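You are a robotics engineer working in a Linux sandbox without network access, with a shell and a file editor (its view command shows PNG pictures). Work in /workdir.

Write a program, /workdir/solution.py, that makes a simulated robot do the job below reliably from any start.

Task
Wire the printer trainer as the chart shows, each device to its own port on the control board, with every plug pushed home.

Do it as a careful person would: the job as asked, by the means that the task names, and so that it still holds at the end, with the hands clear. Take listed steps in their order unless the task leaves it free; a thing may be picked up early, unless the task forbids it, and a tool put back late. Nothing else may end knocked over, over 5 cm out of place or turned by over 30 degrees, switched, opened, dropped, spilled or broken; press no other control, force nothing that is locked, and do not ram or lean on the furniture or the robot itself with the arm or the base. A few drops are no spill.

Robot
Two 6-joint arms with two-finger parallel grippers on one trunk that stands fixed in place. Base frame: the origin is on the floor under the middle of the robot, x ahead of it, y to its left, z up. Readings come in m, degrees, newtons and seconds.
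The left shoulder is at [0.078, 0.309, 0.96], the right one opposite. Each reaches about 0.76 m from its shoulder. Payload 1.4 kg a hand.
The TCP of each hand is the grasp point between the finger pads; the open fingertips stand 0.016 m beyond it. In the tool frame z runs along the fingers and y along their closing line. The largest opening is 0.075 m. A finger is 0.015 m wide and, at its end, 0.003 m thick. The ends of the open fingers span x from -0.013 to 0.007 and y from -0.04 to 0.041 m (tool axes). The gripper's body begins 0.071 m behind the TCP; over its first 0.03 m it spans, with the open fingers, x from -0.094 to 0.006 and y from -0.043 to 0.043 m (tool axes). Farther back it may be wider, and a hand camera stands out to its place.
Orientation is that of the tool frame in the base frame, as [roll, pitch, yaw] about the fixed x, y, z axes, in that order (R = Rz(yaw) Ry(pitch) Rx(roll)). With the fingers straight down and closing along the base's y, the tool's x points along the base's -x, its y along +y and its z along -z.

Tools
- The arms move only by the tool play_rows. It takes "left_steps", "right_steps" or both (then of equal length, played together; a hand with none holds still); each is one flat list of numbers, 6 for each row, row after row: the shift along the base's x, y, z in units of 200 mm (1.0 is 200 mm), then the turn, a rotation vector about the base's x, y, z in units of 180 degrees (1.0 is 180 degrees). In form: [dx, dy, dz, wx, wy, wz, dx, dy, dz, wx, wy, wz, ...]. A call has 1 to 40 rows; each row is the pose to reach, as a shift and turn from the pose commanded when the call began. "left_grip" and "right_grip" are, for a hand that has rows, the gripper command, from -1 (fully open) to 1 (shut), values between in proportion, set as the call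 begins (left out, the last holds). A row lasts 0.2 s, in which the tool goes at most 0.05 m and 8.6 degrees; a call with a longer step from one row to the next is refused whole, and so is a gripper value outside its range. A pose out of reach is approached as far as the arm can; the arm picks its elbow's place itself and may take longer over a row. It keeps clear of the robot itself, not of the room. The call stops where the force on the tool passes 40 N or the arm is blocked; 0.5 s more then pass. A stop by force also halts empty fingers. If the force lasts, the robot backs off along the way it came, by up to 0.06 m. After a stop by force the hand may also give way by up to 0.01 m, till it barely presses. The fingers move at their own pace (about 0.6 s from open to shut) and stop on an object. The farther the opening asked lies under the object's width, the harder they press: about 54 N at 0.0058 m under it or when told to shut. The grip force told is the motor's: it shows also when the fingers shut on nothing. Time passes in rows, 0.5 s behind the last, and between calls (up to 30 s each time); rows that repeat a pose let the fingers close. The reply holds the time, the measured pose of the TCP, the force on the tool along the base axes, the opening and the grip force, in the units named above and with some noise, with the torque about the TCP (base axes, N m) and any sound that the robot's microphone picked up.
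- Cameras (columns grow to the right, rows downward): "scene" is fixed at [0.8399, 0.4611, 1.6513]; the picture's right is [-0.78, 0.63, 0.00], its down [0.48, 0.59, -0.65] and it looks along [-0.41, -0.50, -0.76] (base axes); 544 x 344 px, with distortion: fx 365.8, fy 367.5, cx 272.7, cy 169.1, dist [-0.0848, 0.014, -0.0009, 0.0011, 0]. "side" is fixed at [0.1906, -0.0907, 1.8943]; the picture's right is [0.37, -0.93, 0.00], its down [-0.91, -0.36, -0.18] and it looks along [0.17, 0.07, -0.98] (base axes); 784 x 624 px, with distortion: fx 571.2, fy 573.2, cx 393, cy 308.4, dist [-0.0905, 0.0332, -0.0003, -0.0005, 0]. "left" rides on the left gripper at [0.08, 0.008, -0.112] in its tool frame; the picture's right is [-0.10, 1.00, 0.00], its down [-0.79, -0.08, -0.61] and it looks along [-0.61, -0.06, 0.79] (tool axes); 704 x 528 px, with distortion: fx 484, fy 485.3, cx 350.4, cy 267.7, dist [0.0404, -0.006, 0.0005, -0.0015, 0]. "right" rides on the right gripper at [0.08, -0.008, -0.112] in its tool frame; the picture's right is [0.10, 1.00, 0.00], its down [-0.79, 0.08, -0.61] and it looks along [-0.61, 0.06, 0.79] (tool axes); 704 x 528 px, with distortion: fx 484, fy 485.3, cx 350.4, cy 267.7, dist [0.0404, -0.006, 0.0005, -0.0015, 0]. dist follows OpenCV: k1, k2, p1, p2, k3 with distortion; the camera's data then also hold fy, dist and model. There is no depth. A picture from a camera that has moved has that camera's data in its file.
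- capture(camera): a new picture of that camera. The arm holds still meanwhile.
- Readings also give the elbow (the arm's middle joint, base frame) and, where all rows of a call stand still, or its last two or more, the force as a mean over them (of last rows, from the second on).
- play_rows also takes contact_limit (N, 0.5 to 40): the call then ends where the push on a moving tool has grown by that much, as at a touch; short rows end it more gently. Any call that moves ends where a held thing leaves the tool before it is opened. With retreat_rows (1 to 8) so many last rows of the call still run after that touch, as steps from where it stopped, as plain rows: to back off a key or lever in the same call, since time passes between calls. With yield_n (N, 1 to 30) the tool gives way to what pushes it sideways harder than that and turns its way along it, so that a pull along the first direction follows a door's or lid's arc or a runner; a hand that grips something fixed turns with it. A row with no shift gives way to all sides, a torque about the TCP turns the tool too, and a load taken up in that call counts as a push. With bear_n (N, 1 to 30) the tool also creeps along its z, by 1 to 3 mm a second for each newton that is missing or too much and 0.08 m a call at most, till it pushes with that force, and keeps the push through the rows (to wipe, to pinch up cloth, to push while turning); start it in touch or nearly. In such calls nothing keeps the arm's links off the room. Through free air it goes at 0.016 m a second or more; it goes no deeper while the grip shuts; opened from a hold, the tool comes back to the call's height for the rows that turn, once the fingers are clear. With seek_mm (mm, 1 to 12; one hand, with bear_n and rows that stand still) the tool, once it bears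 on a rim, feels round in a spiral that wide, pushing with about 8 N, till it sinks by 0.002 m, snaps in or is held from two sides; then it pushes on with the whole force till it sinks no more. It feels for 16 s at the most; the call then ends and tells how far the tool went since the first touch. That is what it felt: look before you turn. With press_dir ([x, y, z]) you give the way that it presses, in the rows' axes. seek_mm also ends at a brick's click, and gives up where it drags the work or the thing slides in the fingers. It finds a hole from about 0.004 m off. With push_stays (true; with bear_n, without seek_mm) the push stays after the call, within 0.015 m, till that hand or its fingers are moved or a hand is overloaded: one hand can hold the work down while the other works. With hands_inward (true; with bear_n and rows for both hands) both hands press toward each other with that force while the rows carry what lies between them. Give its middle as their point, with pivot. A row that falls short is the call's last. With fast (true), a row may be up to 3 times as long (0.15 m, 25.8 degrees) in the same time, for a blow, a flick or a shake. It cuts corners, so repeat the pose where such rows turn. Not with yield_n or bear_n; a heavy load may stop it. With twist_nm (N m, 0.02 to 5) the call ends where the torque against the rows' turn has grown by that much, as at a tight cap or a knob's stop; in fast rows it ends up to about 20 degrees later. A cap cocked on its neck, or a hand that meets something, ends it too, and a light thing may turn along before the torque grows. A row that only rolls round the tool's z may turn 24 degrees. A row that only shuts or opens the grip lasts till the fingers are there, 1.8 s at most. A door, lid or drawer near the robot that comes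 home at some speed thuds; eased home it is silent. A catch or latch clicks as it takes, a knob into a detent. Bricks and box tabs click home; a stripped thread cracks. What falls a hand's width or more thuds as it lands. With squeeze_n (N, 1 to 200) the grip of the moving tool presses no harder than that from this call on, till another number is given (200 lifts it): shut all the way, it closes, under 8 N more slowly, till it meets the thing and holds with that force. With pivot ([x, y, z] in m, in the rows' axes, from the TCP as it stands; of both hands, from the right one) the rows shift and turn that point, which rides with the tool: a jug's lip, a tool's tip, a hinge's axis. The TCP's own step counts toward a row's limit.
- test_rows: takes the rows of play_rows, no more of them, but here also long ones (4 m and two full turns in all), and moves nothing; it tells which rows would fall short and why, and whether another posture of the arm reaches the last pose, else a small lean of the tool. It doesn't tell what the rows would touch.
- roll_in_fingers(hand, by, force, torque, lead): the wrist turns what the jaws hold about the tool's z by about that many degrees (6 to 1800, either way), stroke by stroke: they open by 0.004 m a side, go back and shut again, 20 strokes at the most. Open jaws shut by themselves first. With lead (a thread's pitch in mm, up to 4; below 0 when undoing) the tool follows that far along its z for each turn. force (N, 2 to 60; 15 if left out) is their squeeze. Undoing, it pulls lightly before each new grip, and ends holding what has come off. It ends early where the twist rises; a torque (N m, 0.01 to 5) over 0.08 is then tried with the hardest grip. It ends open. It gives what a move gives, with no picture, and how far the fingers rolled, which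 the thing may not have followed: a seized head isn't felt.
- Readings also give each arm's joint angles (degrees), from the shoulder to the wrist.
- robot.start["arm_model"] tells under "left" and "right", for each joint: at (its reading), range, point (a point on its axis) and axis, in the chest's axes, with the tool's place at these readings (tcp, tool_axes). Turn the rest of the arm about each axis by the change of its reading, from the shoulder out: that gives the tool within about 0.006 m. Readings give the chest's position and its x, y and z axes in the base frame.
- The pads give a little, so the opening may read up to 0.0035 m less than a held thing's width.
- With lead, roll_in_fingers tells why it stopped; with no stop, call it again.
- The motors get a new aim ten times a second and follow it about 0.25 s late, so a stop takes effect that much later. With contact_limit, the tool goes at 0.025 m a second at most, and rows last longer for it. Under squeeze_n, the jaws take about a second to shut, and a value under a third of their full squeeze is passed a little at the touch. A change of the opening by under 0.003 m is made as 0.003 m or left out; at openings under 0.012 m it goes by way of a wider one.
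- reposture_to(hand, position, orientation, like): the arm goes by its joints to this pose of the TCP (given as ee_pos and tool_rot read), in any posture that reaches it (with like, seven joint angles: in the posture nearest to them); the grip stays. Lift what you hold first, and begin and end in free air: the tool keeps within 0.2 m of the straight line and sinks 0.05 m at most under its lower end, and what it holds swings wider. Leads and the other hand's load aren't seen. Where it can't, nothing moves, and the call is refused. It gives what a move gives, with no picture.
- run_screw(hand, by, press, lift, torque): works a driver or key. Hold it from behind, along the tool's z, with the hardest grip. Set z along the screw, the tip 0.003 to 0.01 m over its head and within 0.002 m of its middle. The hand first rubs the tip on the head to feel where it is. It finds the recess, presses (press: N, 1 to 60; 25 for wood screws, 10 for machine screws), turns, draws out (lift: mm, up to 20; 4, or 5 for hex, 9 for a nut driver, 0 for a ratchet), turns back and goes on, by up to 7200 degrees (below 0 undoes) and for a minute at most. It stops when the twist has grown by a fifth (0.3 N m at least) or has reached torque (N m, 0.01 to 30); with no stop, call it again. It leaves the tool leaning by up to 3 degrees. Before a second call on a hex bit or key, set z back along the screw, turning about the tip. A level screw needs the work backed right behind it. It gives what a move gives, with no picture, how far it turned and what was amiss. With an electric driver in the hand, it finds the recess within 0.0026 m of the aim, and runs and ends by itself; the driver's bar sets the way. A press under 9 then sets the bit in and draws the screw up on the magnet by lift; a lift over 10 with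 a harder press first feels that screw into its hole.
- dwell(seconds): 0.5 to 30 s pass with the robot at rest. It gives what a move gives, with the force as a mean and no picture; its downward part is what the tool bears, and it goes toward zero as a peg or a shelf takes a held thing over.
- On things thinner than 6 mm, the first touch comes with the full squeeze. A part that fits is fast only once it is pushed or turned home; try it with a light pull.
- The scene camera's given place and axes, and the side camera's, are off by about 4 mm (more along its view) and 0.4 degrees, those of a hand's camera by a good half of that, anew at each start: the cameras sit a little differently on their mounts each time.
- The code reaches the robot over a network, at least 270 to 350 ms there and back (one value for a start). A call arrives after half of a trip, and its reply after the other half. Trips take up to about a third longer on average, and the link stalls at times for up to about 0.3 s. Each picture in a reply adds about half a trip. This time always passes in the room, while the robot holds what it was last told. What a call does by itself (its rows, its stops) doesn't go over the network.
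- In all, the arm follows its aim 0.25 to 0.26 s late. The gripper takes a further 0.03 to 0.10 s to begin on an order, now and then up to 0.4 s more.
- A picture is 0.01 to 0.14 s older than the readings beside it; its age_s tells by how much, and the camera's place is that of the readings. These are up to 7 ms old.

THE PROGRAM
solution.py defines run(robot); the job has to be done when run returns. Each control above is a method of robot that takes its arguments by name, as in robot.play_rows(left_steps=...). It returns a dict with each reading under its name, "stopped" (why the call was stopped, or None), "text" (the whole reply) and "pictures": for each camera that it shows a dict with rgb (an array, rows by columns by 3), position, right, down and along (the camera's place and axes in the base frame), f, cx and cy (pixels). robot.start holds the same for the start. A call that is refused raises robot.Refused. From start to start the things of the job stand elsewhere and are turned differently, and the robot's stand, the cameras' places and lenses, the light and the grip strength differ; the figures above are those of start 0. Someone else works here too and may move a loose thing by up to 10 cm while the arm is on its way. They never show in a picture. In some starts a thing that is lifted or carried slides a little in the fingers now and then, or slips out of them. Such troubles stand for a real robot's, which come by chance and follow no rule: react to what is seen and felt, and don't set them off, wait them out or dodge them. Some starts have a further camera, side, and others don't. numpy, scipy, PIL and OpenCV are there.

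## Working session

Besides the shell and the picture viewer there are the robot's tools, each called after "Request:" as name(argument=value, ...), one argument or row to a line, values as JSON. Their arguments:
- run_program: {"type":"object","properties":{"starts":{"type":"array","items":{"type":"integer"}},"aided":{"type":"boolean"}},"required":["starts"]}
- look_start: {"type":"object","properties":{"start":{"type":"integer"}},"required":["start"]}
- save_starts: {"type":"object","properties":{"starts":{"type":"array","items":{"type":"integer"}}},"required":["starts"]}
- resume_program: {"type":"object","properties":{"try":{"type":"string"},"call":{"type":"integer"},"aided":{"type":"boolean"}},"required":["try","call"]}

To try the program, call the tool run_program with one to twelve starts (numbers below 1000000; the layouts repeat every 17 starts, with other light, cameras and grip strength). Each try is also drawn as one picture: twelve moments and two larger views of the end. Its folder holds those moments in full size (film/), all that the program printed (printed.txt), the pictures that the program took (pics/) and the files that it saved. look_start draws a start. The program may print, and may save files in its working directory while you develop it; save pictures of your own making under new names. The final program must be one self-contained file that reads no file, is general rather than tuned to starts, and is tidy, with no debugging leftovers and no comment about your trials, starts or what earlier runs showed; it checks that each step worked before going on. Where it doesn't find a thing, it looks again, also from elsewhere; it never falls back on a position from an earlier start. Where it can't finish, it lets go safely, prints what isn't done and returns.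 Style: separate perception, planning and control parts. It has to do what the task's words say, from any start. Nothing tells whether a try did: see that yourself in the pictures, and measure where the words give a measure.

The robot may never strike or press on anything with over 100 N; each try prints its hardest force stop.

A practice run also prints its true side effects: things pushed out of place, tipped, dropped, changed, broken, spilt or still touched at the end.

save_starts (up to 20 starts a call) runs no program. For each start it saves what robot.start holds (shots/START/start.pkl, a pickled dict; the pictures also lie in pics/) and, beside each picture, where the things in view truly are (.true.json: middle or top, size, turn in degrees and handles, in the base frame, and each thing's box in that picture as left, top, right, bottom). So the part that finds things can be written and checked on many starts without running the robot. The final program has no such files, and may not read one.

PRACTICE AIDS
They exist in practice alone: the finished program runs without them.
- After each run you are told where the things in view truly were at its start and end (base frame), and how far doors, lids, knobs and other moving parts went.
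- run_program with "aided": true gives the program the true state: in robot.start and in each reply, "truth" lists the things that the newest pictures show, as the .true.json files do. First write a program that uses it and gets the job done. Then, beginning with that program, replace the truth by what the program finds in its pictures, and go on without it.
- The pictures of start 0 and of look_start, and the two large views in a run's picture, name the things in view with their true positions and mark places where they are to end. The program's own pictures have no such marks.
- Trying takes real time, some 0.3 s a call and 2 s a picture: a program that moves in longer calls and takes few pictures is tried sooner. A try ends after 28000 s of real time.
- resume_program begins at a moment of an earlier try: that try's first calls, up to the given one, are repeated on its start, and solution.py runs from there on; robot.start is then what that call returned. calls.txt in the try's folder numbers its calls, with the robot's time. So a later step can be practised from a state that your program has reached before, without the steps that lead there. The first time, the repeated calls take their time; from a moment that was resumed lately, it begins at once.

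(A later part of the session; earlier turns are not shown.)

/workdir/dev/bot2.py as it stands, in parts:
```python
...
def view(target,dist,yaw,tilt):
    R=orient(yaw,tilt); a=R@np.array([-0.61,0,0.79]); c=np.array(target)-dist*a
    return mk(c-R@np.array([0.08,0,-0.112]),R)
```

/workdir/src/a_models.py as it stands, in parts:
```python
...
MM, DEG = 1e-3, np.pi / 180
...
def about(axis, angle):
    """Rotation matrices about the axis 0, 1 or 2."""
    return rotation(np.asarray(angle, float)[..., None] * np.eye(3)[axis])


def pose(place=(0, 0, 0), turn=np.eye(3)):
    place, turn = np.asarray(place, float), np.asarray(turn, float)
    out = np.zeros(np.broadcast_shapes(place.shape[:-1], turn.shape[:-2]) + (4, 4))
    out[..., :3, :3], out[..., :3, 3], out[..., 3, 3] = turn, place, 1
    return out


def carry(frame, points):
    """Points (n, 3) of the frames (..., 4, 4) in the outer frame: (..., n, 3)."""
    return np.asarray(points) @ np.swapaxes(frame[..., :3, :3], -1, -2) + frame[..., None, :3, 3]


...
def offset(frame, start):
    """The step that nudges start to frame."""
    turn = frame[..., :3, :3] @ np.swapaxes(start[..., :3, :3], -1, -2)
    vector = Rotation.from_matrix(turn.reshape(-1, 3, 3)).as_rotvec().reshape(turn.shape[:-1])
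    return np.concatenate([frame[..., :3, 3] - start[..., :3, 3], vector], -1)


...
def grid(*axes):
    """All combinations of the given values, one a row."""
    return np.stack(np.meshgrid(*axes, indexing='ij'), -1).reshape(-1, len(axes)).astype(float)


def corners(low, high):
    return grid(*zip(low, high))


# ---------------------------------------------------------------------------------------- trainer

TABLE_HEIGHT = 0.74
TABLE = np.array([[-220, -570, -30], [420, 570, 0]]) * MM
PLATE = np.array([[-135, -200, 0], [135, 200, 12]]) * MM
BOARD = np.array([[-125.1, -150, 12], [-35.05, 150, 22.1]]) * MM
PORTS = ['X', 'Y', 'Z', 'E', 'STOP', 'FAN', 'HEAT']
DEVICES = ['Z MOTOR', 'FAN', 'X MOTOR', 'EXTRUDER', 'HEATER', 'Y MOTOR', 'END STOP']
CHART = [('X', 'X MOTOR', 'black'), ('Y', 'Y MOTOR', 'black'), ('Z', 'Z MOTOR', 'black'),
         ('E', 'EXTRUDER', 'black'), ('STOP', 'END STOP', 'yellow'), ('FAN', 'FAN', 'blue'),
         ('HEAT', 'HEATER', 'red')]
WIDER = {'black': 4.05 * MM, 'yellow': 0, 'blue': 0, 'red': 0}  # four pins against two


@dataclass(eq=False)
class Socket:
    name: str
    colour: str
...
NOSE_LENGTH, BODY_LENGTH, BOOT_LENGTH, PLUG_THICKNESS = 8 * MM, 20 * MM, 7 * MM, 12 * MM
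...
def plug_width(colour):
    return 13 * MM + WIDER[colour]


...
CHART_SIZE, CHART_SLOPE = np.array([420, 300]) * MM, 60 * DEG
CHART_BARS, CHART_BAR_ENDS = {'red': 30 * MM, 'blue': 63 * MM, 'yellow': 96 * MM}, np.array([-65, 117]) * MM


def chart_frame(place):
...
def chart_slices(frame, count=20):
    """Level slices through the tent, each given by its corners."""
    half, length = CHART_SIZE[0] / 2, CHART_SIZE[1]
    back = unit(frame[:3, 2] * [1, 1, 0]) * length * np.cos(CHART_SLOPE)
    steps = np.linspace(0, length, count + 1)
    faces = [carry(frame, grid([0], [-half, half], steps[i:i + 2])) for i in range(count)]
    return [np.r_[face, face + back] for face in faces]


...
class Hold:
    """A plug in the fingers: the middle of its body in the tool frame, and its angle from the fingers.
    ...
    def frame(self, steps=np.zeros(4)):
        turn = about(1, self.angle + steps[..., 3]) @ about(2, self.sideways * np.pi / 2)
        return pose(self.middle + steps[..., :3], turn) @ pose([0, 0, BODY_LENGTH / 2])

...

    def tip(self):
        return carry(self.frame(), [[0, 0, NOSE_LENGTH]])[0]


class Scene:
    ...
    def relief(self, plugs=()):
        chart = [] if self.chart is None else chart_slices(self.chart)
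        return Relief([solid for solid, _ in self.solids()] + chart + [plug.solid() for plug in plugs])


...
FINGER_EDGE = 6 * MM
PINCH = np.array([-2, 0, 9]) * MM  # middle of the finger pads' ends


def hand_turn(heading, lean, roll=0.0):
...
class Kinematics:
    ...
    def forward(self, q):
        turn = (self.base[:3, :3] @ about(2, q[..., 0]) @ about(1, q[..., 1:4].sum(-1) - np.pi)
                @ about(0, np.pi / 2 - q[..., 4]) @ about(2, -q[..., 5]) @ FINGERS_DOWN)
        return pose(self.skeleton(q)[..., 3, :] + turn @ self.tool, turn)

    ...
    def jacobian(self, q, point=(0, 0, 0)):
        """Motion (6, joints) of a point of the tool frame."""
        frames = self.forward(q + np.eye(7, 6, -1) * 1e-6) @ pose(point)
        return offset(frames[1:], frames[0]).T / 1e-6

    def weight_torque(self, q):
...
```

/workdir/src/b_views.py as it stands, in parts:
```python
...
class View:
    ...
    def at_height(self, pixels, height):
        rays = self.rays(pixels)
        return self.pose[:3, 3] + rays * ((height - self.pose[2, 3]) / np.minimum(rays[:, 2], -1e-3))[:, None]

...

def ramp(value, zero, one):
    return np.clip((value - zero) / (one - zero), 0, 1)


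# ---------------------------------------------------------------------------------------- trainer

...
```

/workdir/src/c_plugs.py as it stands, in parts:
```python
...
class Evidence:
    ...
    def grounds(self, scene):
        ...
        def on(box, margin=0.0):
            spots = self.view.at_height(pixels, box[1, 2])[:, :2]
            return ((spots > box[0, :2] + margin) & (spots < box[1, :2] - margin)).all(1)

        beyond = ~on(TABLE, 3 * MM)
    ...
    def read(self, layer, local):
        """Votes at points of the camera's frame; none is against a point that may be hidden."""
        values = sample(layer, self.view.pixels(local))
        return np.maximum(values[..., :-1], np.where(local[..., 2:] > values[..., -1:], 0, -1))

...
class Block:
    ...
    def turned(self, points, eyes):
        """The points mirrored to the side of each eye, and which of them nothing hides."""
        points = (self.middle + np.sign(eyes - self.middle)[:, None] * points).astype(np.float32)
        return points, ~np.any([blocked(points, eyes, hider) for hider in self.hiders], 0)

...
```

View /workdir/start0/pics/000_scene.png

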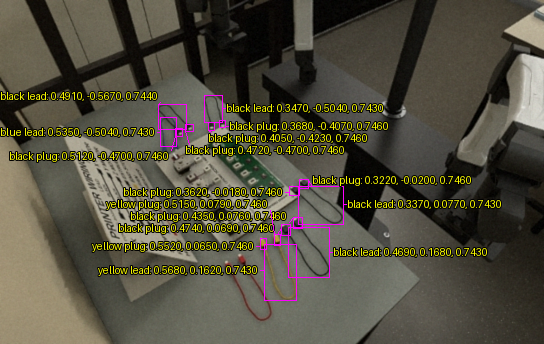

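View /workdir/start0/pics/000_side.png

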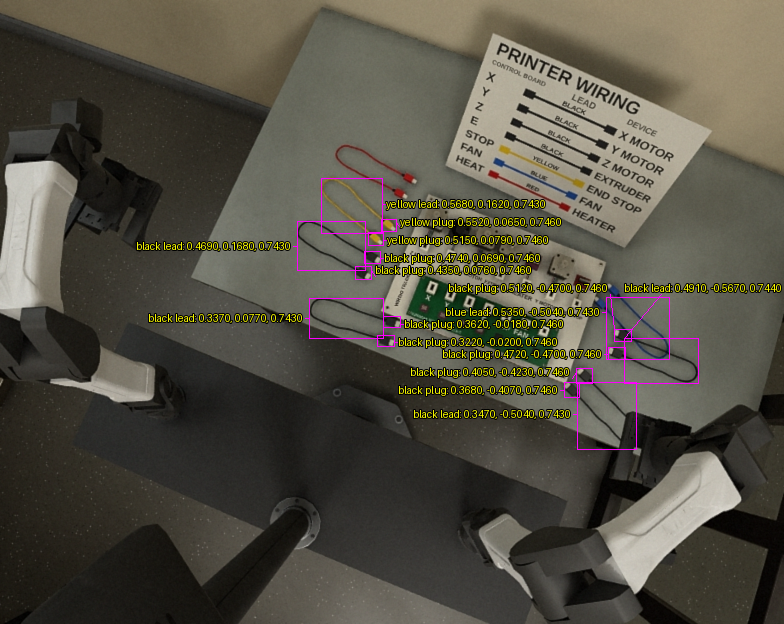

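```bash
cd /workdir && ls runs | tail -30 && ls runs/018_start4 runs/018_start4/pics | head -80 && cat dev/t19.py dev/t17.py dev/t15.py dev/t11.py dev/t14.py
```

```text
009_start0
010_start0
011_start0
012_start0
013_start0
013_start1
013_start2
013_start3
014_start10
014_start11
014_start12
014_start4
014_start5
014_start6
014_start7
014_start8
014_start9
015_start0
015_start4
016_start0
016_start4
017_start0
017_start11
017_start2
017_start4
017_start8
018_start0
018_start11
018_start2
018_start4
runs/018_start4:
calls.txt
film
film.png
log.pkl
out.txt
pics
printed.txt
solution.py

runs/018_start4/pics:
000_left.json
000_left.png
000_right.json
000_right.png
000_scene.json
000_scene.png
000_side.json
000_side.png
003_right.json
003_right.png
006_right.json
006_right.png
008_right.json
008_right.png
011_right.json
011_right.png
016_right.json
016_right.png
022_right.json
022_right.png
029_right.json
029_right.png
034_right.json
034_right.png
040_right.json
040_right.png
050_right.json
050_right.png
064_right.json
064_right.png
074_right.json
074_right.png
084_right.json
084_right.png
094_right.json
094_right.png
103_right.json
103_right.png
110_right.json
110_right.png
119_right.json
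119_right.png
129_right.json
129_right.png
138_right.json
138_right.png
147_right.json
147_right.png
156_right.json
156_right.png
164_right.json
164_right.png
170_right.json
170_right.png
176_right.json
176_right.png
185_right.json
185_right.png
194_right.json
194_right.png
196_side.json
196_side.png
201_side.json
201_side.png
206_right.json
206_right.png
207_side.json
207_side.png
210_right.json
exec(open('/workdir/dev/load.py').read())
st=pickle.load(open('shots/0/start.pkl','rb')); K={h:Kinematics(st,h) for h in ('left','right')}
sc=Scene()
for c in sorted(set((x,round((y-.01)/.05)*.05+.01) for x,y in CENTRES.values())):
    B=pose([*c,.74]); print('trainer',np.round(c,2))
    C={h:Calibration(K[h],B,np.eye(4)) for h in K}; line=[]
    for s in sorted(sc.sockets,key=lambda s:(s.mouth[0],-s.mouth[1])):
        o=''
        for h in C:
            for head,nm in ((90,'+'),(-90,'-'),(0,'0')):
                th=np.array([12,22,32]); T=np.array([pose(s.mouth,hand_turn(head*DEG,0))@inv(Hold('black',np.array([-5,0,17])*MM,t*DEG).frame()) for t in th])
                ok=~np.isnan(C[h].posture(T,margin=7*DEG)[:,0])&~np.isnan(C[h].posture(shifted(T,[0,0,.03]))[:,0])
                if ok.any(): o+=h[0].upper()+nm+('' if ok.all() else ''.join('abc'[i] for i in np.flatnonzero(ok)))
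        line.append('%s%d:%s'%('p' if s.mouth[0]<0 else 'd',s.mouth[1]*1e3,o))
    print('   ',*line[:7]); print('   ',*line[7:])
    o=[]
    for h in C:
        for nm,y,head in (('Lw',.2,90),('Rw',-.2,-90)):
            for dh in (0,20,35):
                xs=np.arange(-.125,.126,.025); ok=np.zeros(len(xs),bool)
                for sg in (1,-1):
                    R=hand_turn((head+sg*dh)*DEG,-35*DEG); T=pose(grid(xs,[y*.95],[.028]),R); ok|=~np.isnan(C[h].posture(T,margin=6*DEG)[:,0])
                if ok.any(): o.append('%s%s%d[%d,%d]'%(h[0].upper(),nm,dh,xs[ok].min()*1e3,xs[ok].max()*1e3)); break
        ys=np.arange(-.14,.141,.02); ok=~np.isnan(C[h].posture(pose(grid([-.04],ys,[.04]),hand_turn(0,-35*DEG)),margin=6*DEG)[:,0])
        if ok.any(): o.append('%sPCB[%d,%d]'%(h[0].upper(),ys[ok].min()*1e3,ys[ok].max()*1e3))
    print('    walls',*o)
exec(open('/workdir/dev/load.py').read())
rows=[]
for n,h in ((4,'right'),(6,'left'),(8,'left'),(9,'left'),(10,'right'),(11,'left'),(12,'left'),(5,'left')):
    V=survey2(n); sc=Scene(); rel=sc.relief(); s=1 if h=='left' else -1
    W=[v for v in V if v.hand==h]; W=(W[4],W[5],W[-2],W[-1]); S=[Evidence(v,v.white,sc) for v in W]
    pts=resting_places(rel,np.array([-.22,min(s*.1,s*.42)]),np.array([.25,max(s*.1,s*.42)]),0.04)
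    P=find_plugs('black',S,pts,rel,4); t=time.time(); T=[Trail(p.frame,'black',S,rel,.25) for p in P]; t1=time.time()-t; C=[]
    print(n,h,['%.2f/%d'%(p.quality,p.views) for p in P])
    for i,j in itertools.combinations(range(len(P)),2):
        sc_,c=T[i].joined(T[j]); C.append((sc_,c)); print('   ',i,j,'%.1f'%sc_,'len %.3f'%norm(np.diff(c,axis=0),axis=1).sum(),'apart %.0f'%(norm(P[i].middle()-P[j].middle())*1e3),end=';')
    print('t %.2f %.2f'%(t1,time.time()-t))
    for v in (W[2],W[3]):
        im=draw(v,P)
        for (sc_,c),col in zip(sorted(C,key=lambda c:-c[0]),((255,0,255),(0,255,255))): cv2.polylines(im,[np.round(v.project(c)).astype(np.int32)],False,col,1)
        rows.append(cv2.resize(im[:400],None,fx=.68,fy=.68,interpolation=cv2.INTER_AREA))
sheet('pics/m1.png',[rows[i:i+4] for i in range(0,len(rows),4)])
exec(open('/workdir/dev/load.py').read())
D=[]
for run,n in (('018',0),('018',2),('018',4),('018',11),('015',0),('015',4)):
    L=pickle.load(open('runs/%s_start%d/log.pkl'%(run,n),'rb')); V=whites([fat(e[1]) for e in L]); B=np.r_[CENTRES[n],.74]; prev=None
    for i,(e,v) in enumerate(zip(L,V)):
        if e[0] in ('lifted','pushed','pivoted','over') and e[4]>.01:
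            if (e[0]=='pushed' and prev=='over') or e[0]==prev: continue
            prev=e[0]
            if not v.registered or n==2: continue
            t=min([t for t in e[2] if 'plug' in t['name']],key=lambda t:norm(np.array(t['centre'])-B-v.tool[:3,3])); c=np.array(t['centre'])-B
            loc=carry(inv(v.tool),[c])[0]; nn=about(2,t['yaw']*DEG)@np.array([0,np.sin(t['tilt']*DEG),np.cos(t['tilt']*DEG)])
            cands=[v.tool[:3,:3].T@(nn*[u,u,-1]) for u in (1,-1)]; ths=[np.arctan2(m[0],m[2])/DEG for m in cands]
            th={('018',0,0):15.5,('018',0,1):22.4,('018',4,0):27.5,('018',4,1):34,('018',11,0):47,('018',11,1):29.5,('015',4,0):21}.get((run,n,int(i>14)))
            th=max(ths) if e[0]=='lifted' else min(ths,key=lambda a:abs(a-th))
            D.append((run,n,i,e[0],v,Evidence(v,v.white,Scene()),loc,th,e[3]))
def trial(show=False):
    rows=[]; out=[]
    for run,n,i,tag,v,S,loc,th,M in D:
        g=Hold('black',np.array([-2,0,13])*MM,75*DEG) if tag=='lifted' else Hold('black',np.array([-5,0,17])*MM,35*DEG)
        t0=time.time(); h,q=fit_hold(g,S,[5*MM,1*MM,5*MM,20*DEG])
        ray=unit(h.middle-M[:3,3]); err=h.middle-(loc-h.frame()[:3,2]*0.0005); out.append([h.angle/DEG-th,err@ray*1e3,np.cross(err,ray)[1]*1e3,err[1]*1e3])
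        if show: print(run,n,i,'%-8s'%tag,'q %.2f'%q,(h.middle*1e3).round(1),'th %.1f'%(h.angle/DEG),'true %.1f'%th,'depth err %.1f lateral %.1f y %.1f'%tuple(out[-1][1:]),'%.2fs'%(time.time()-t0))
        rows+=crops([v],[Plug('black',v.tool@h.frame())],carry(v.tool,[h.middle])[0],0.025,200)
    if show: sheet('pics/m1.png',[rows[i:i+9] for i in range(0,len(rows),9)])
    out=np.array(out); ok=abs(out[:,0])<8; return ok.sum(),len(ok),out[ok].mean(0),out[ok].std(0)
if __name__=='__main__': print(trial(True))
exec(open('/workdir/dev/load.py').read())
for n in map(int,sys.argv[1:]):
    V=survey2(n); sc=Scene(); sc.chart=find_chart([Evidence(v,v.white,sc) for v in V]); rel=sc.relief(); T=true_plugs(V[0].truth,n)
    for h,s in (('right',-1),('left',1)):
        W=[v for v in V if v.hand==h]; S=[Evidence(v,v.white,sc) for v in (W[4],W[5],W[-2],W[-1])]
        pts=resting_places(rel,np.array([-.22,min(s*.1,s*.42)]),np.array([.25,max(s*.1,s*.42)]),0.04)
        for c in ['black','blue'] if s<0 else ['black','yellow','red']:
            t=time.time(); P=find_plugs(c,S,pts,rel,8); print(n,h,c,len(P),'t %.1f'%(time.time()-t),len(pts))
            for p in P:
                m=min(T,key=lambda t:norm(plug_middle(t[1])-p.middle())); e=(p.middle()-plug_middle(m[1]))*1e3; a=angles(p.frame)
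                print('    q %.2f/%d b %.1f'%(p.quality,p.views,p.total),(p.middle()*1e3).round(),a.round(),*(['err',e.round(1),(a[0]-angles(m[1])[0]).round()] if norm(e)<15 else []))
exec(open('/workdir/dev/load.py').read())
rows=[]
for run,n in (('018',0),('018',2),('018',4),('018',11)):
    L=pickle.load(open('runs/%s_start%d/log.pkl'%(run,n),'rb')); V=whites([fat(e[1]) for e in L]); print(n,[e[0] for e in L])
    for i in range(5,len(L)-1):
        if L[i][0]=='' and L[i+1][0]=='':
            sc=Scene(); B=np.r_[CENTRES[n],.74]; T=[(np.array(t['centre'])-B,t['yaw'],t['tilt']) for t in L[i][2] if t['name'].startswith('black plug')]
            for s in sc.sockets: s.filled=any(norm(t[0]-s.mouth-[0,0,.0095])<.004 for t in T)
            rel=sc.relief(); W=V[i:i+2]; S=[Evidence(v,v.white,sc) for v in W]; pts=resting_places(rel,np.array([-.2,-.32]),np.array([.15,.1]),.04)
            t=time.time(); P=find_plugs('black',S,pts,rel,4); print(' ',i,'t %.1f'%(time.time()-t),[s.name for s in sc.sockets if s.filled],[((t[0]*1e3).round().tolist(),t[1],t[2]) for t in T if t[0][1]<.1])
            for p in P: print('    q %.2f/%d b %.1f'%(p.quality,p.views,p.total),(p.middle()*1e3).round(),angles(p.frame).round())
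            rows+=[draw(v,P)[:400] for v in W]
rows=[cv2.resize(r,None,fx=.68,fy=.68,interpolation=cv2.INTER_AREA) for r in rows]
sheet('pics/m1.png',[rows[i:i+4] for i in range(0,len(rows),4)])
```

```bash
cd /workdir && cat runs/018_start4/out.txt | head -120; cat dev/mont.py dev/crop.py; head -30 runs/018_start4/calls.txt
```

```text
[ 0.46 -0.24  0.74]
view True 0.946078431372549 [-0.01 -0.01 -0.01  0.03 -0.14 -0.08]
view True 0.9739130434782609 [ 0.01  0.04  0.17 -0.17 -0.46 -0.02]
view True 0.9712918660287081 [-0.18 -0.65 -0.13  0.21 -0.16 -2.49]
view True 0.9906103286384976 [-0.11  0.13  0.04 -0.3   0.24  1.3 ]
hover 13 t 23.4 err [-2.3  -2.44 -2.23] [ 0.52 -0.09  0.23] gap 0.032 F [0.6 0.1 3. ] 
down 14 t 26.4 err [-2.45 -3.27  1.73] [-0.35  0.33 -0.51] gap 0.032 F [-0.6 -1.5  5.7] 
shut 16 t 30.6 err [-2.45 -2.88  2.05] [-0.38  0.36 -0.4 ] gap 0.0166 F [ 1.4 -2.   1.5] 
   in hand [ 3.17 -0.3  13.68] 24.0 91 [np.float64(73.3299257405905), np.float64(-104.67001445489674)]
wall 20 t 38.6 err [ 0.76 -2.93 -2.42] [-0.27 -0.29 -0.54] gap 0.0166 F [ 1.  -0.9  2.4] 
   in hand [-2.55 -0.03 19.33] -1.0 11 [np.float64(49.9511960723908), np.float64(27.94934111333552)]
pinch [ -87.92 -193.08   31.69]
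   in hand [-3.13  0.86 18.34] 0.0 7 [np.float64(41.52547207135282), np.float64(27.52297737695096)]
 over 32 t 58.9 err [-0.33  2.71 -2.83] [ 0.86 -0.18 -0.35] gap 0.0158 F [-1.   0.3  0.7] 
      trim [-0.52  0.94] [ 0.4  -0.85] [-0.51  0.38]
      trim [-0.26  1.37] [-0.16 -0.73] [-0.69  0.56]
      trim [0.18 0.7 ] [ 0.38 -0.49] [1.22 0.74]
      trim [-0.26  0.19] [ 0.16 -0.19] [-0.59  0.92]
      trim [-0.23  0.45] [ 0.1  -0.16] [-0.69  1.04]
   left [ 0.    0.47  0.   -0.15 -0.17  0.  ]
   touch [-0.66  1.61 -0.22] [-0.95  0.   17.2 ] [-1.8 -0.5  2.9]
   push [ -2.78   3.14 -11.37] [ 0.8 -0.5 24.2]
   OK [0.05 0.   9.2 ]
pull True
 over 50 t 94.2 err [0.59 0.6  2.06] [-0.14 -0.5   0.2 ] gap 0.0158 F [-1.7  0.8  0.7] 
      trim [-0.6   0.28] [-0.22  0.4 ] [-0.61  1.13]
      trim [ 0.56 -0.  ] [-0.01 -0.03] [ 0.97 -0.  ]
      trim [ 0.12 -0.  ] [ 0.42 -0.01] [ 0.98 -0.  ]
      trim [-0.68  0.11] [0.07 0.12] [-0.47  0.95]
      trim [-0.18  0.  ] [-0.3 -0. ] [-0.52 -0.  ]
   left [0.   0.67 0.   0.44 0.06 0.  ]
   touch [ 0.57  0.31 -1.28] [-0.95  0.   17.2 ] [-0.7  0.3  2.4]
   push [ -0.17  -0.78 -11.59] [-2.5  0.7 22.6]
   OK [0.05 0.   9.2 ]
pull True
TRIAL (0, 1, 0)
 over 66 t 118.4 err [-4.51  0.44 -0.43] [-0.11  0.29  0.22] gap 0.0158 F [-2.1  0.3  0.4] 
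      trim [-1.47 -0.48] [0.32 0.02] [-0.31 -1.24]
      trim [-0.    0.32] [-0.21  0.07] [-0.    0.95]
      trim [ 0.2  -0.18] [ 0.43 -0.05] [ 1.35 -1.26]
      trim [-0.28 -0.  ] [0.09 0.03] [-0.49 -0.  ]
      trim [-0.18 -0.16] [-0.13  0.12] [-0.54 -1.23]
   left [ 0.    0.69  0.    0.12 -0.11  0.  ]
   touch [ 0.11 -1.29 -0.62] [ 0.05  0.   16.2 ] [-2.5 -0.2  4.3]
   push [ -1.08  -2.27 -10.55] [-1.3  0.2 22.7]
   OK [0.05 0.   9.2 ]
TRIAL (0, -1, 0)
 over 82 t 143.1 err [-1.46 -1.43 -0.4 ] [-0.19 -0.15 -0.  ] gap 0.0158 F [ 0.7 -1.1  1.1] 
      trim [-0.78 -0.24] [-0.01 -0.04] [-0.3 -1.3]
      trim [0.37 0.  ] [-0.1  -0.01] [ 1.02 -0.  ]
      trim [0.27 0.  ] [-0.12  0.02] [ 1.09 -0.  ]
   left [ 0.    0.72  0.   -0.01  0.07  0.  ]
   touch [-0.29  0.03 -0.66] [ 1.05  0.   16.2 ] [0.  0.  3.3]
   push [ -1.53  -0.38 -10.33] [-2.7  1.2 23.6]
   OK [0.05 0.   8.2 ]
TRIAL (1.5, 0, 0)
 over 96 t 163.8 err [-0.01 -2.76  2.79] [-0.37 -0.35 -0.04] gap 0.0158 F [ 0.  -0.1 -0.1] 
      trim [-0.97 -0.92] [-0.54 -0.06] [-0.7  -1.28]
      trim [1.02 0.27] [-0.46 -0.19] [0.46 0.53]
      trim [0.55 0.66] [-0.19  0.  ] [0.64 0.64]
      trim [ 0.19 -0.27] [-0.04 -0.02] [ 0.75 -1.24]
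      trim [-0.   -0.21] [ 0.04 -0.2 ] [-0.   -1.23]
   left [ 0.    1.13  0.   -0.1   0.27  0.  ]
   touch [0.28 0.96 1.02] [ 2.05  1.   18.2 ] [ 0.  -0.9  2.5]
   push [ -4.18  -1.64 -11.18] [-0.2 -0.6 23.5]
   OK [0.05 0.   9.2 ]
TRIAL (-1.5, 0, 0)
 over 112 t 188.7 err [-3.41 -0.81 -1.93] [ 0.12  0.17 -0.12] gap 0.0158 F [-0.7 -0.7 -0.3] 
      trim [-0.77 -0.34] [0.31 0.09] [-0.37 -1.11]
      trim [ 0.18 -0.39] [0.41 0.16] [ 0.86 -1.16]
      trim [-0.38 -0.  ] [0.08 0.02] [-0.55 -0.  ]
      trim [-0.2 -0. ] [-0.11  0.02] [-0.59 -0.  ]
      trim [0.13 0.22] [-0.13  0.09] [0.68 0.98]
   left [ 0.    0.55  0.    0.18 -0.43  0.  ]
   touch [ 0.93 -0.22 -0.16] [ 0.05  0.   17.2 ] [1.3 0.4 2.4]
   push [ -0.65  -1.9  -10.88] [ 1.1  0.7 23.4]
   OK [0.05 0.   8.2 ]
TRIAL (0, 2, 0)
 over 128 t 213.6 err [ 0.21 -2.14  0.9 ] [-0.1  -0.36 -0.25] gap 0.0158 F [2.5 0.1 1.8] 
      trim [-0.41 -1.15] [-0.19  0.17] [-0.42 -1.26]
      trim [ 0.54 -0.13] [ 0.16 -0.29] [ 0.95 -1.36]
      trim [-0.17  0.12] [-0.13  0.25] [-0.31  0.73]
      trim [-0.    0.13] [ 0.04 -0.02] [-0.    0.58]
   left [ 0.    0.89  0.   -0.04  0.06  0.  ]
   touch [-1.1   0.17 -0.82] [ 0.05  2.   17.2 ] [-2.4  1.5  3.7]
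   push [-3.26 -0.81 -3.87] [-0.7 -1.1 26.1]
   MISS [ 0.05  2.   16.2 ]
TRIAL (0, -2, 0)
 over 140 t 232.7 err [-1.9  -1.28  0.94] [-0.04 -0.17 -0.21] gap 0.0158 F [-1.4 -0.5  1.3] 
      trim [-1.02  0.  ] [-0.27  0.  ] [-0.3 -0. ]
      trim [ 0.63 -0.  ] [-0.33  0.04] [ 0.72 -0.  ]
      trim [ 0.4 -0. ] [-0.11 -0.02] [ 0.9 -0. ]
   left [0.   0.84 0.   0.07 0.07 0.  ]
   touch [-1.04  1.43 -1.24] [ 0.05  0.   16.2 ] [-2.5  0.9  3.2]
   >> stopped in row 8 (right hand): the force on the tool passed its limit at 40 N (the readings are from after the stop); the commanded pose is now the measured one []
   push [-0.76  0.47 -9.38] [ 0.4 -0.8  2.6]
   OK [0.05 0.   9.2 ]
TRIAL (0.01, 0, 0)
 over 154 t 252.5 err [-2.2  -1.53  1.46] [-0.04  0.18 -0.18] gap 0.0158 F [-0.6 -0.6  0.9] 
      trim [-1.11 -0.58] [0.13 0.32] [-0.52 -1.19]
      trim [ 0.22 -0.56] [0.62 0.15] [ 1.26 -1.37]
      trim [-0.55  0.13] [-0.18  0.39] [-0.6   0.73]
      trim [ 0.21 -0.24] [0.22 0.04] [ 1.08 -1.46]
      trim [-0.22 -0.22] [0.09 0.1 ] [-0.5  -1.48]
   left [ 0.    0.98  0.   -0.09 -0.17  0.  ]
   touch [-1.   -0.28 -1.  ] [ 0.05  0.   17.2 ] [-2.1  0.2  2.5]
   push [ -1.75  -2.66 -11.41] [-0.9  0.5 23.3]
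   OK [0.05 0.   9.2 ]
SIDE 164 seated [([47.0, -114.0, 28.0], -176.0, 43), ([23.0, -110.0, 38.0], 180.0, 0)]
SIDE 168 drawn [([47.0, -114.0, 28.0], -175.0, 41), ([23.0, -110.0, 38.0], 180.0, 0)]
view True 0.9 [-0.04  0.19 -0.26  1.08  0.14 -0.1 ]
SIDE 174 released [([47.0, -114.0, 28.0], -175.0, 41), ([23.0, -110.0, 38.0], 180.0, 0)]
view True 0.9415041782729805 [-0.12  0.41 -0.02  1.91  0.42 -0.11]
hover 180 t 302.4 err [ 1.76 -0.72  0.37] [ 0.55 -0.68 -0.51] gap 0.032 F [0.3 0.1 2.4] 
down 181 t 305.6 err [ 1.06 -0.13  3.1 ] [ 0.53 -0.75  0.09] gap 0.032 F [ 1.5 -1.   5.3] 
shut 183 t 309.8 err [-0.28 -0.9   2.81] [ 0.62 -0.53  0.  ] gap 0.0166 F [-2.7  1.5  1.6] 
   in hand [ 1.3  -0.71 13.35] 10.0 91 [np.float64(72.80173209073052), np.float64(-105.19836120200132)]
wall 187 t 317.4 err [ 0.69 -2.41 -3.45] [-0.2  -0.15 -0.11] gap 0.0166 F [ 0.4 -0.3  3.5] 
   in hand [-4.14 -0.38 16.64] -1.0 2 [np.float64(40.543004336345476), np.float64(36.543084030049826)]
pinch [ -90.48 -195.57   30.65]
import sys,glob,os
from PIL import Image, ImageDraw
# usage: mont.py out cols scale files...
out=sys.argv[1]; cols=int(sys.argv[2]); sc=float(sys.argv[3]); fs=sys.argv[4:]
ims=[Image.open(f).convert('RGB') for f in fs]; ims=[i.resize((int(i.width*sc),int(i.height*sc)),Image.LANCZOS) for i in ims]
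w=max(i.width for i in ims); h=max(i.height for i in ims)
M=Image.new('RGB',(w*cols,h*((len(ims)+cols-1)//cols)))
for k,(i,f) in enumerate(zip(ims,fs)):
    ImageDraw.Draw(i).text((3,3),os.path.basename(f),fill=(255,255,0)); M.paste(i,((k%cols)*w,(k//cols)*h))
M.save(out)
import sys,cv2,numpy as np
out,cols,sc,x0,y0,x1,y1,gam=sys.argv[1],int(sys.argv[2]),float(sys.argv[3]),*map(int,sys.argv[4:8]),float(sys.argv[8])
ims=[]
for f in sys.argv[9:]:
    im=cv2.imread(f)[y0:y1,x0:x1]; im=(255*(im/255.)**gam).astype(np.uint8); im=cv2.resize(im,None,fx=sc,fy=sc,interpolation=cv2.INTER_CUBIC); cv2.putText(im,f.split('/')[-1][:-4],(2,12),0,0.4,(0,255,255),1); ims.append(im)
while len(ims)%cols: ims.append(ims[0]*0)
cv2.imwrite(out,np.vstack([np.hstack(ims[i:i+cols]) for i in range(0,len(ims),cols)]))
1 1.4 s play_rows
2 3.1 s play_rows
3 3.4 s capture
4 7.7 s play_rows
5 8.0 s capture
6 10.7 s play_rows
7 11.0 s capture
8 16.9 s play_rows
9 17.2 s capture
10 18.5 s play_rows
11 20.5 s play_rows
12 23.4 s play_rows
13 23.8 s capture
14 26.4 s play_rows
15 27.4 s play_rows
16 30.6 s play_rows
17 33.2 s play_rows
18 33.6 s capture
19 36.6 s play_rows
20 38.6 s play_rows
21 40.3 s play_rows
22 45.4 s play_rows
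23 45.7 s capture
24 47.1 s play_rows
25 48.6 s play_rows
26 51.2 s play_rows
27 51.5 s capture
28 54.1 s play_rows
29 56.1 s play_rows
30 57.9 s play_rows
```

```bash
cd /workdir && python3 dev/mont.py pics/m1.png 4 0.62 runs/018_start4/pics/{016,022,029,034,040,210}_right.png runs/018_start4/pics/{196,207}_side.png $(ls runs/018_start4/pics/2[1-9]*_right.png runs/018_start4/pics/3*_right.png | tail -4)
```

```text
ls: cannot access 'runs/018_start4/pics/3*_right.png': No such file or directory
```

View /workdir/pics/m1.png

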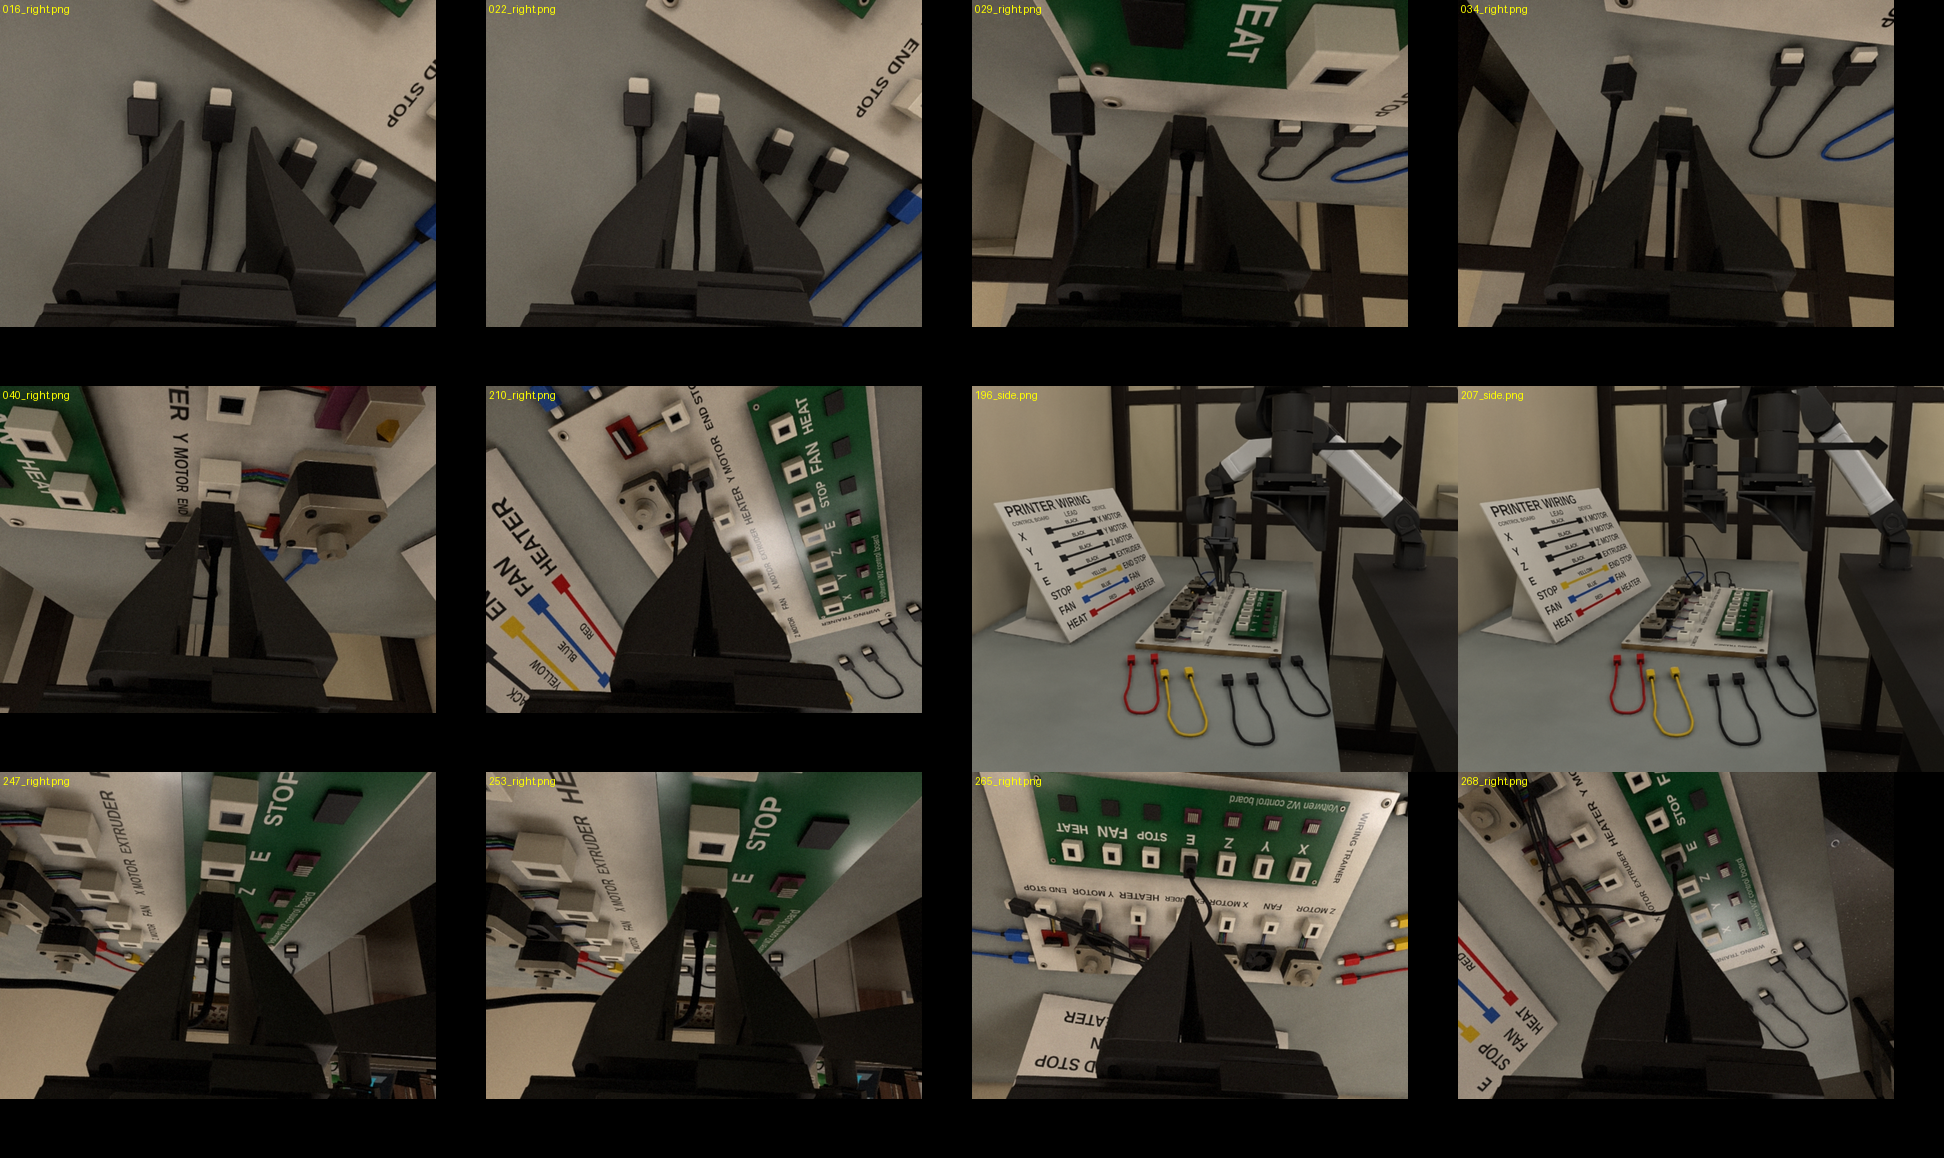

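```bash
cd /workdir && df -h . | tail -1 && du -sh runs && python3 - <<'EOF'
import re
p='src/a_models.py'; s=open(p).read()
s=s.replace('''        """Motion (6, joints) of a point of the tool frame."""
        frames = self.forward(q + np.eye(7, 6, -1) * 1e-6) @ pose(point)
        return offset(frames[1:], frames[0]).T / 1e-6
''','''        """Motion (..., 6, joints) of a point of the tool frame."""
        frames = self.forward(q[..., None, :] + np.eye(7, 6, -1) * 1e-6) @ pose(point)
        return np.swapaxes(offset(frames[..., 1:, :, :], frames[..., :1, :, :]), -1, -2) / 1e-6
''')
s=s.replace('''    def tip(self):
        return carry(self.frame(), [[0, 0, NOSE_LENGTH]])[0]
''','''    def turned(self, angle):
        """The hold after the plug has swivelled between the pads to this angle."""
        return Hold(self.colour, SWIVEL + about(1, angle - self.angle) @ (self.middle - SWIVEL), angle, self.sideways)

    def tip(self):
        return carry(self.frame(), [[0, 0, NOSE_LENGTH]])[0]

    def width(self):
        return PLUG_THICKNESS if self.sideways else plug_width(self.colour)
''')
s=s.replace('''PINCH = np.array([-2, 0, 9]) * MM  # middle of the finger pads' ends
''','''PINCH = np.array([-2, 0, 9]) * MM  # middle of the finger pads' ends
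SWIVEL = np.array([-5.5, 0, 8.3]) * MM  # a lightly held plug turns about this point
''')
s=s.replace('''        chart = [] if self.chart is None else chart_slices(self.chart)
''','''        chart = [corners(*BEHIND_TRAINER)] if self.chart is None else chart_slices(self.chart)
''')
s=s.replace('''CHART_BARS, CHART_BAR_ENDS = {'red': 30 * MM, 'blue': 63 * MM, 'yellow': 96 * MM}, np.array([-65, 117]) * MM
''','''CHART_BARS, CHART_BAR_ENDS = {'red': 30 * MM, 'blue': 63 * MM, 'yellow': 96 * MM}, np.array([-65, 117]) * MM
BEHIND_TRAINER = np.array([[170, -330, 0], [450, 300, 270]]) * MM  # kept out of until the chart is found
''')
s=s.replace('''    half, length = CHART_SIZE[0] / 2, CHART_SIZE[1]
''','''    half, length = CHART_SIZE[0] / 2 + 8 * MM, CHART_SIZE[1]
''')
s=s.replace('''def corners(low, high):
    return grid(*zip(low, high))
''','''def corners(low, high):
    return grid(*zip(low, high))


def within(points, box, margin=0.0):
    """Whether points are over a box, at least the margin from its sides."""
    return ((points[..., :2] > box[0, :2] + margin) & (points[..., :2] < box[1, :2] - margin)).all(-1)


def level(direction):
    """Level unit vectors toward these directions."""
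    return np.stack([np.cos(direction), np.sin(direction), 0 * direction], -1)


def bearing(vector):
    return np.arctan2(vector[..., 1], vector[..., 0])


def ramp(value, zero, one):
    return np.clip((value - zero) / (one - zero), 0, 1)
''')
open(p,'w').write(s)
p='src/b_views.py'; s=open(p).read()
s=s.replace('''

def ramp(value, zero, one):
    return np.clip((value - zero) / (one - zero), 0, 1)
''','')
open(p,'w').write(s)
p='src/c_plugs.py'; s=open(p).read()
s=s.replace('''            spots = self.view.at_height(pixels, box[1, 2])[:, :2]
            return ((spots > box[0, :2] + margin) & (spots < box[1, :2] - margin)).all(1)
''','''            return within(self.view.at_height(pixels, box[1, 2]), box, margin)
''')
open(p,'w').write(s)
EOF
timeout 500 python3 dev/t17.py; cat runs/018_start4/pics/016_right.json; cat runs/018_start4/printed.txt | head; grep -h SIDE runs/018_*/out.txt | grep released
```

```text
/dev/vda        252G  2.6G   79G   4% /
932M	runs
4 right ['3.59/4', '4.42/4', '3.24/3', '3.37/3']
    0 1 15.8 len 0.344 apart 54;    0 2 23.5 len 0.338 apart 40;    0 3 19.3 len 0.346 apart 94;    1 2 21.0 len 0.325 apart 92;    1 3 19.2 len 0.339 apart 40;    2 3 -10.4 len 0.375 apart 132;t 0.32 0.39
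6 left ['2.16/3', '2.77/3', '1.69/2', '1.84/2']
    0 1 11.9 len 0.327 apart 38;    0 2 -966.2 len 0.451 apart 125;    0 3 -983.4 len 0.452 apart 90;    1 2 -1159.3 len 0.520 apart 140;    1 3 -769.1 len 0.466 apart 100;    2 3 3.9 len 0.326 apart 40;t 0.34 0.42
8 left ['2.66/4', '1.66/3', '2.21/2', '2.12/2']
    0 1 12.9 len 0.327 apart 40;    0 2 -82.6 len 0.351 apart 124;    0 3 -9.1 len 0.322 apart 99;    1 2 -38.7 len 0.380 apart 102;    1 3 2.4 len 0.326 apart 90;    2 3 4.7 len 0.329 apart 40;t 0.34 0.42
9 left ['1.59/3', '2.07/3', '2.19/2', '2.10/2']
    0 1 11.9 len 0.327 apart 21;    0 2 -381.8 len 0.405 apart 98;    0 3 -283.2 len 0.432 apart 59;    1 2 -426.9 len 0.456 apart 119;    1 3 -203.8 len 0.405 apart 80;    2 3 6.6 len 0.328 apart 40;t 0.33 0.41
10 right ['3.23/4', '4.21/4', '2.16/2', '2.09/2']
    0 1 13.9 len 0.335 apart 39;    0 2 -207.9 len 0.414 apart 119;    0 3 -215.8 len 0.421 apart 80;    1 2 -426.8 len 0.453 apart 158;    1 3 -321.9 len 0.418 apart 118;    2 3 3.9 len 0.337 apart 40;t 0.32 0.40
11 left ['1.90/3', '1.57/2', '1.90/2', '2.11/2']
    0 1 3.2 len 0.334 apart 101;    0 2 -12.3 len 0.340 apart 39;    0 3 3.7 len 0.324 apart 69;    1 2 2.9 len 0.315 apart 91;    1 3 5.7 len 0.326 apart 40;    2 3 -10.3 len 0.341 apart 73;t 0.35 0.43
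12 left ['1.53/3', '1.83/2', '1.91/2', '1.90/2']
    0 1 -696.9 len 0.484 apart 121;    0 2 -318.1 len 0.438 apart 85;    0 3 12.6 len 0.330 apart 27;    1 2 10.8 len 0.326 apart 40;    1 3 -490.9 len 0.409 apart 99;    2 3 -425.0 len 0.454 apart 67;t 0.36 0.44
5 left ['3.10/4', '2.18/2', '2.13/2', '2.13/2']
    0 1 -7.7 len 0.338 apart 111;    0 2 -5.4 len 0.322 apart 86;    0 3 9.5 len 0.334 apart 40;    1 2 -0.1 len 0.334 apart 40;    1 3 -15.2 len 0.336 apart 90;    2 3 5.3 len 0.333 apart 80;t 0.36 0.44
{"position": [0.3553, -0.4366, 0.9149], "right": [0.8367, 0.5477, 0.0002], "down": [0.5123, -0.7828, 0.3532], "along": [0.1936, -0.2954, -0.9356], "f": 484.0, "cx": 350.4, "cy": 267.7, "fy": 485.3, "dist": [0.0404, -0.006, 0.0005, -0.0015, 0], "model": "radial", "age_s": 0.053}SIDE 64 released [([-22.0, -164.0, 24.0], 9.0, 58), ([23.0, -110.0, 38.0], 1.0, 1)]
SIDE 121 released [([-19.0, -159.0, 22.0], 7.0, 90), ([23.0, -110.0, 38.0], 1.0, 1), ([-56.0, 0.0, 44.0], 1.0, 1), ([-31.0, -214.0, 10.0], -14.0, 64)]
SIDE 101 released [([-7.0, 5.0, 20.0], 35.0, 90), ([-80.0, -238.0, 10.0], -163.0, 82), ([-60.0, -219.0, 6.0], -15.0, 90)]
SIDE 158 released [([-8.0, 3.0, 19.0], 39.0, 90), ([-59.0, -221.0, 10.0], -129.0, 86), ([23.0, -110.0, 38.0], 0.0, 1), ([6.0, -210.0, 13.0], 3.0, 65)]
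SIDE 101 released [([-63.0, -186.0, 20.0], -42.0, 94), ([-20.0, -267.0, 6.0], -65.0, 90), ([-46.0, 2.0, 44.0], -19.0, 117), ([43.0, -251.0, 6.0], -113.0, 89)]
SIDE 174 released [([47.0, -114.0, 28.0], -175.0, 41), ([23.0, -110.0, 38.0], 180.0, 0)]
SIDE 227 released [([45.0, -140.0, 23.0], 171.0, 76), ([23.0, -110.0, 38.0], 180.0, 0), ([-56.0, 0.0, 44.0], 179.0, 3), ([20.0, -191.0, 26.0], -5.0, 78)]
```

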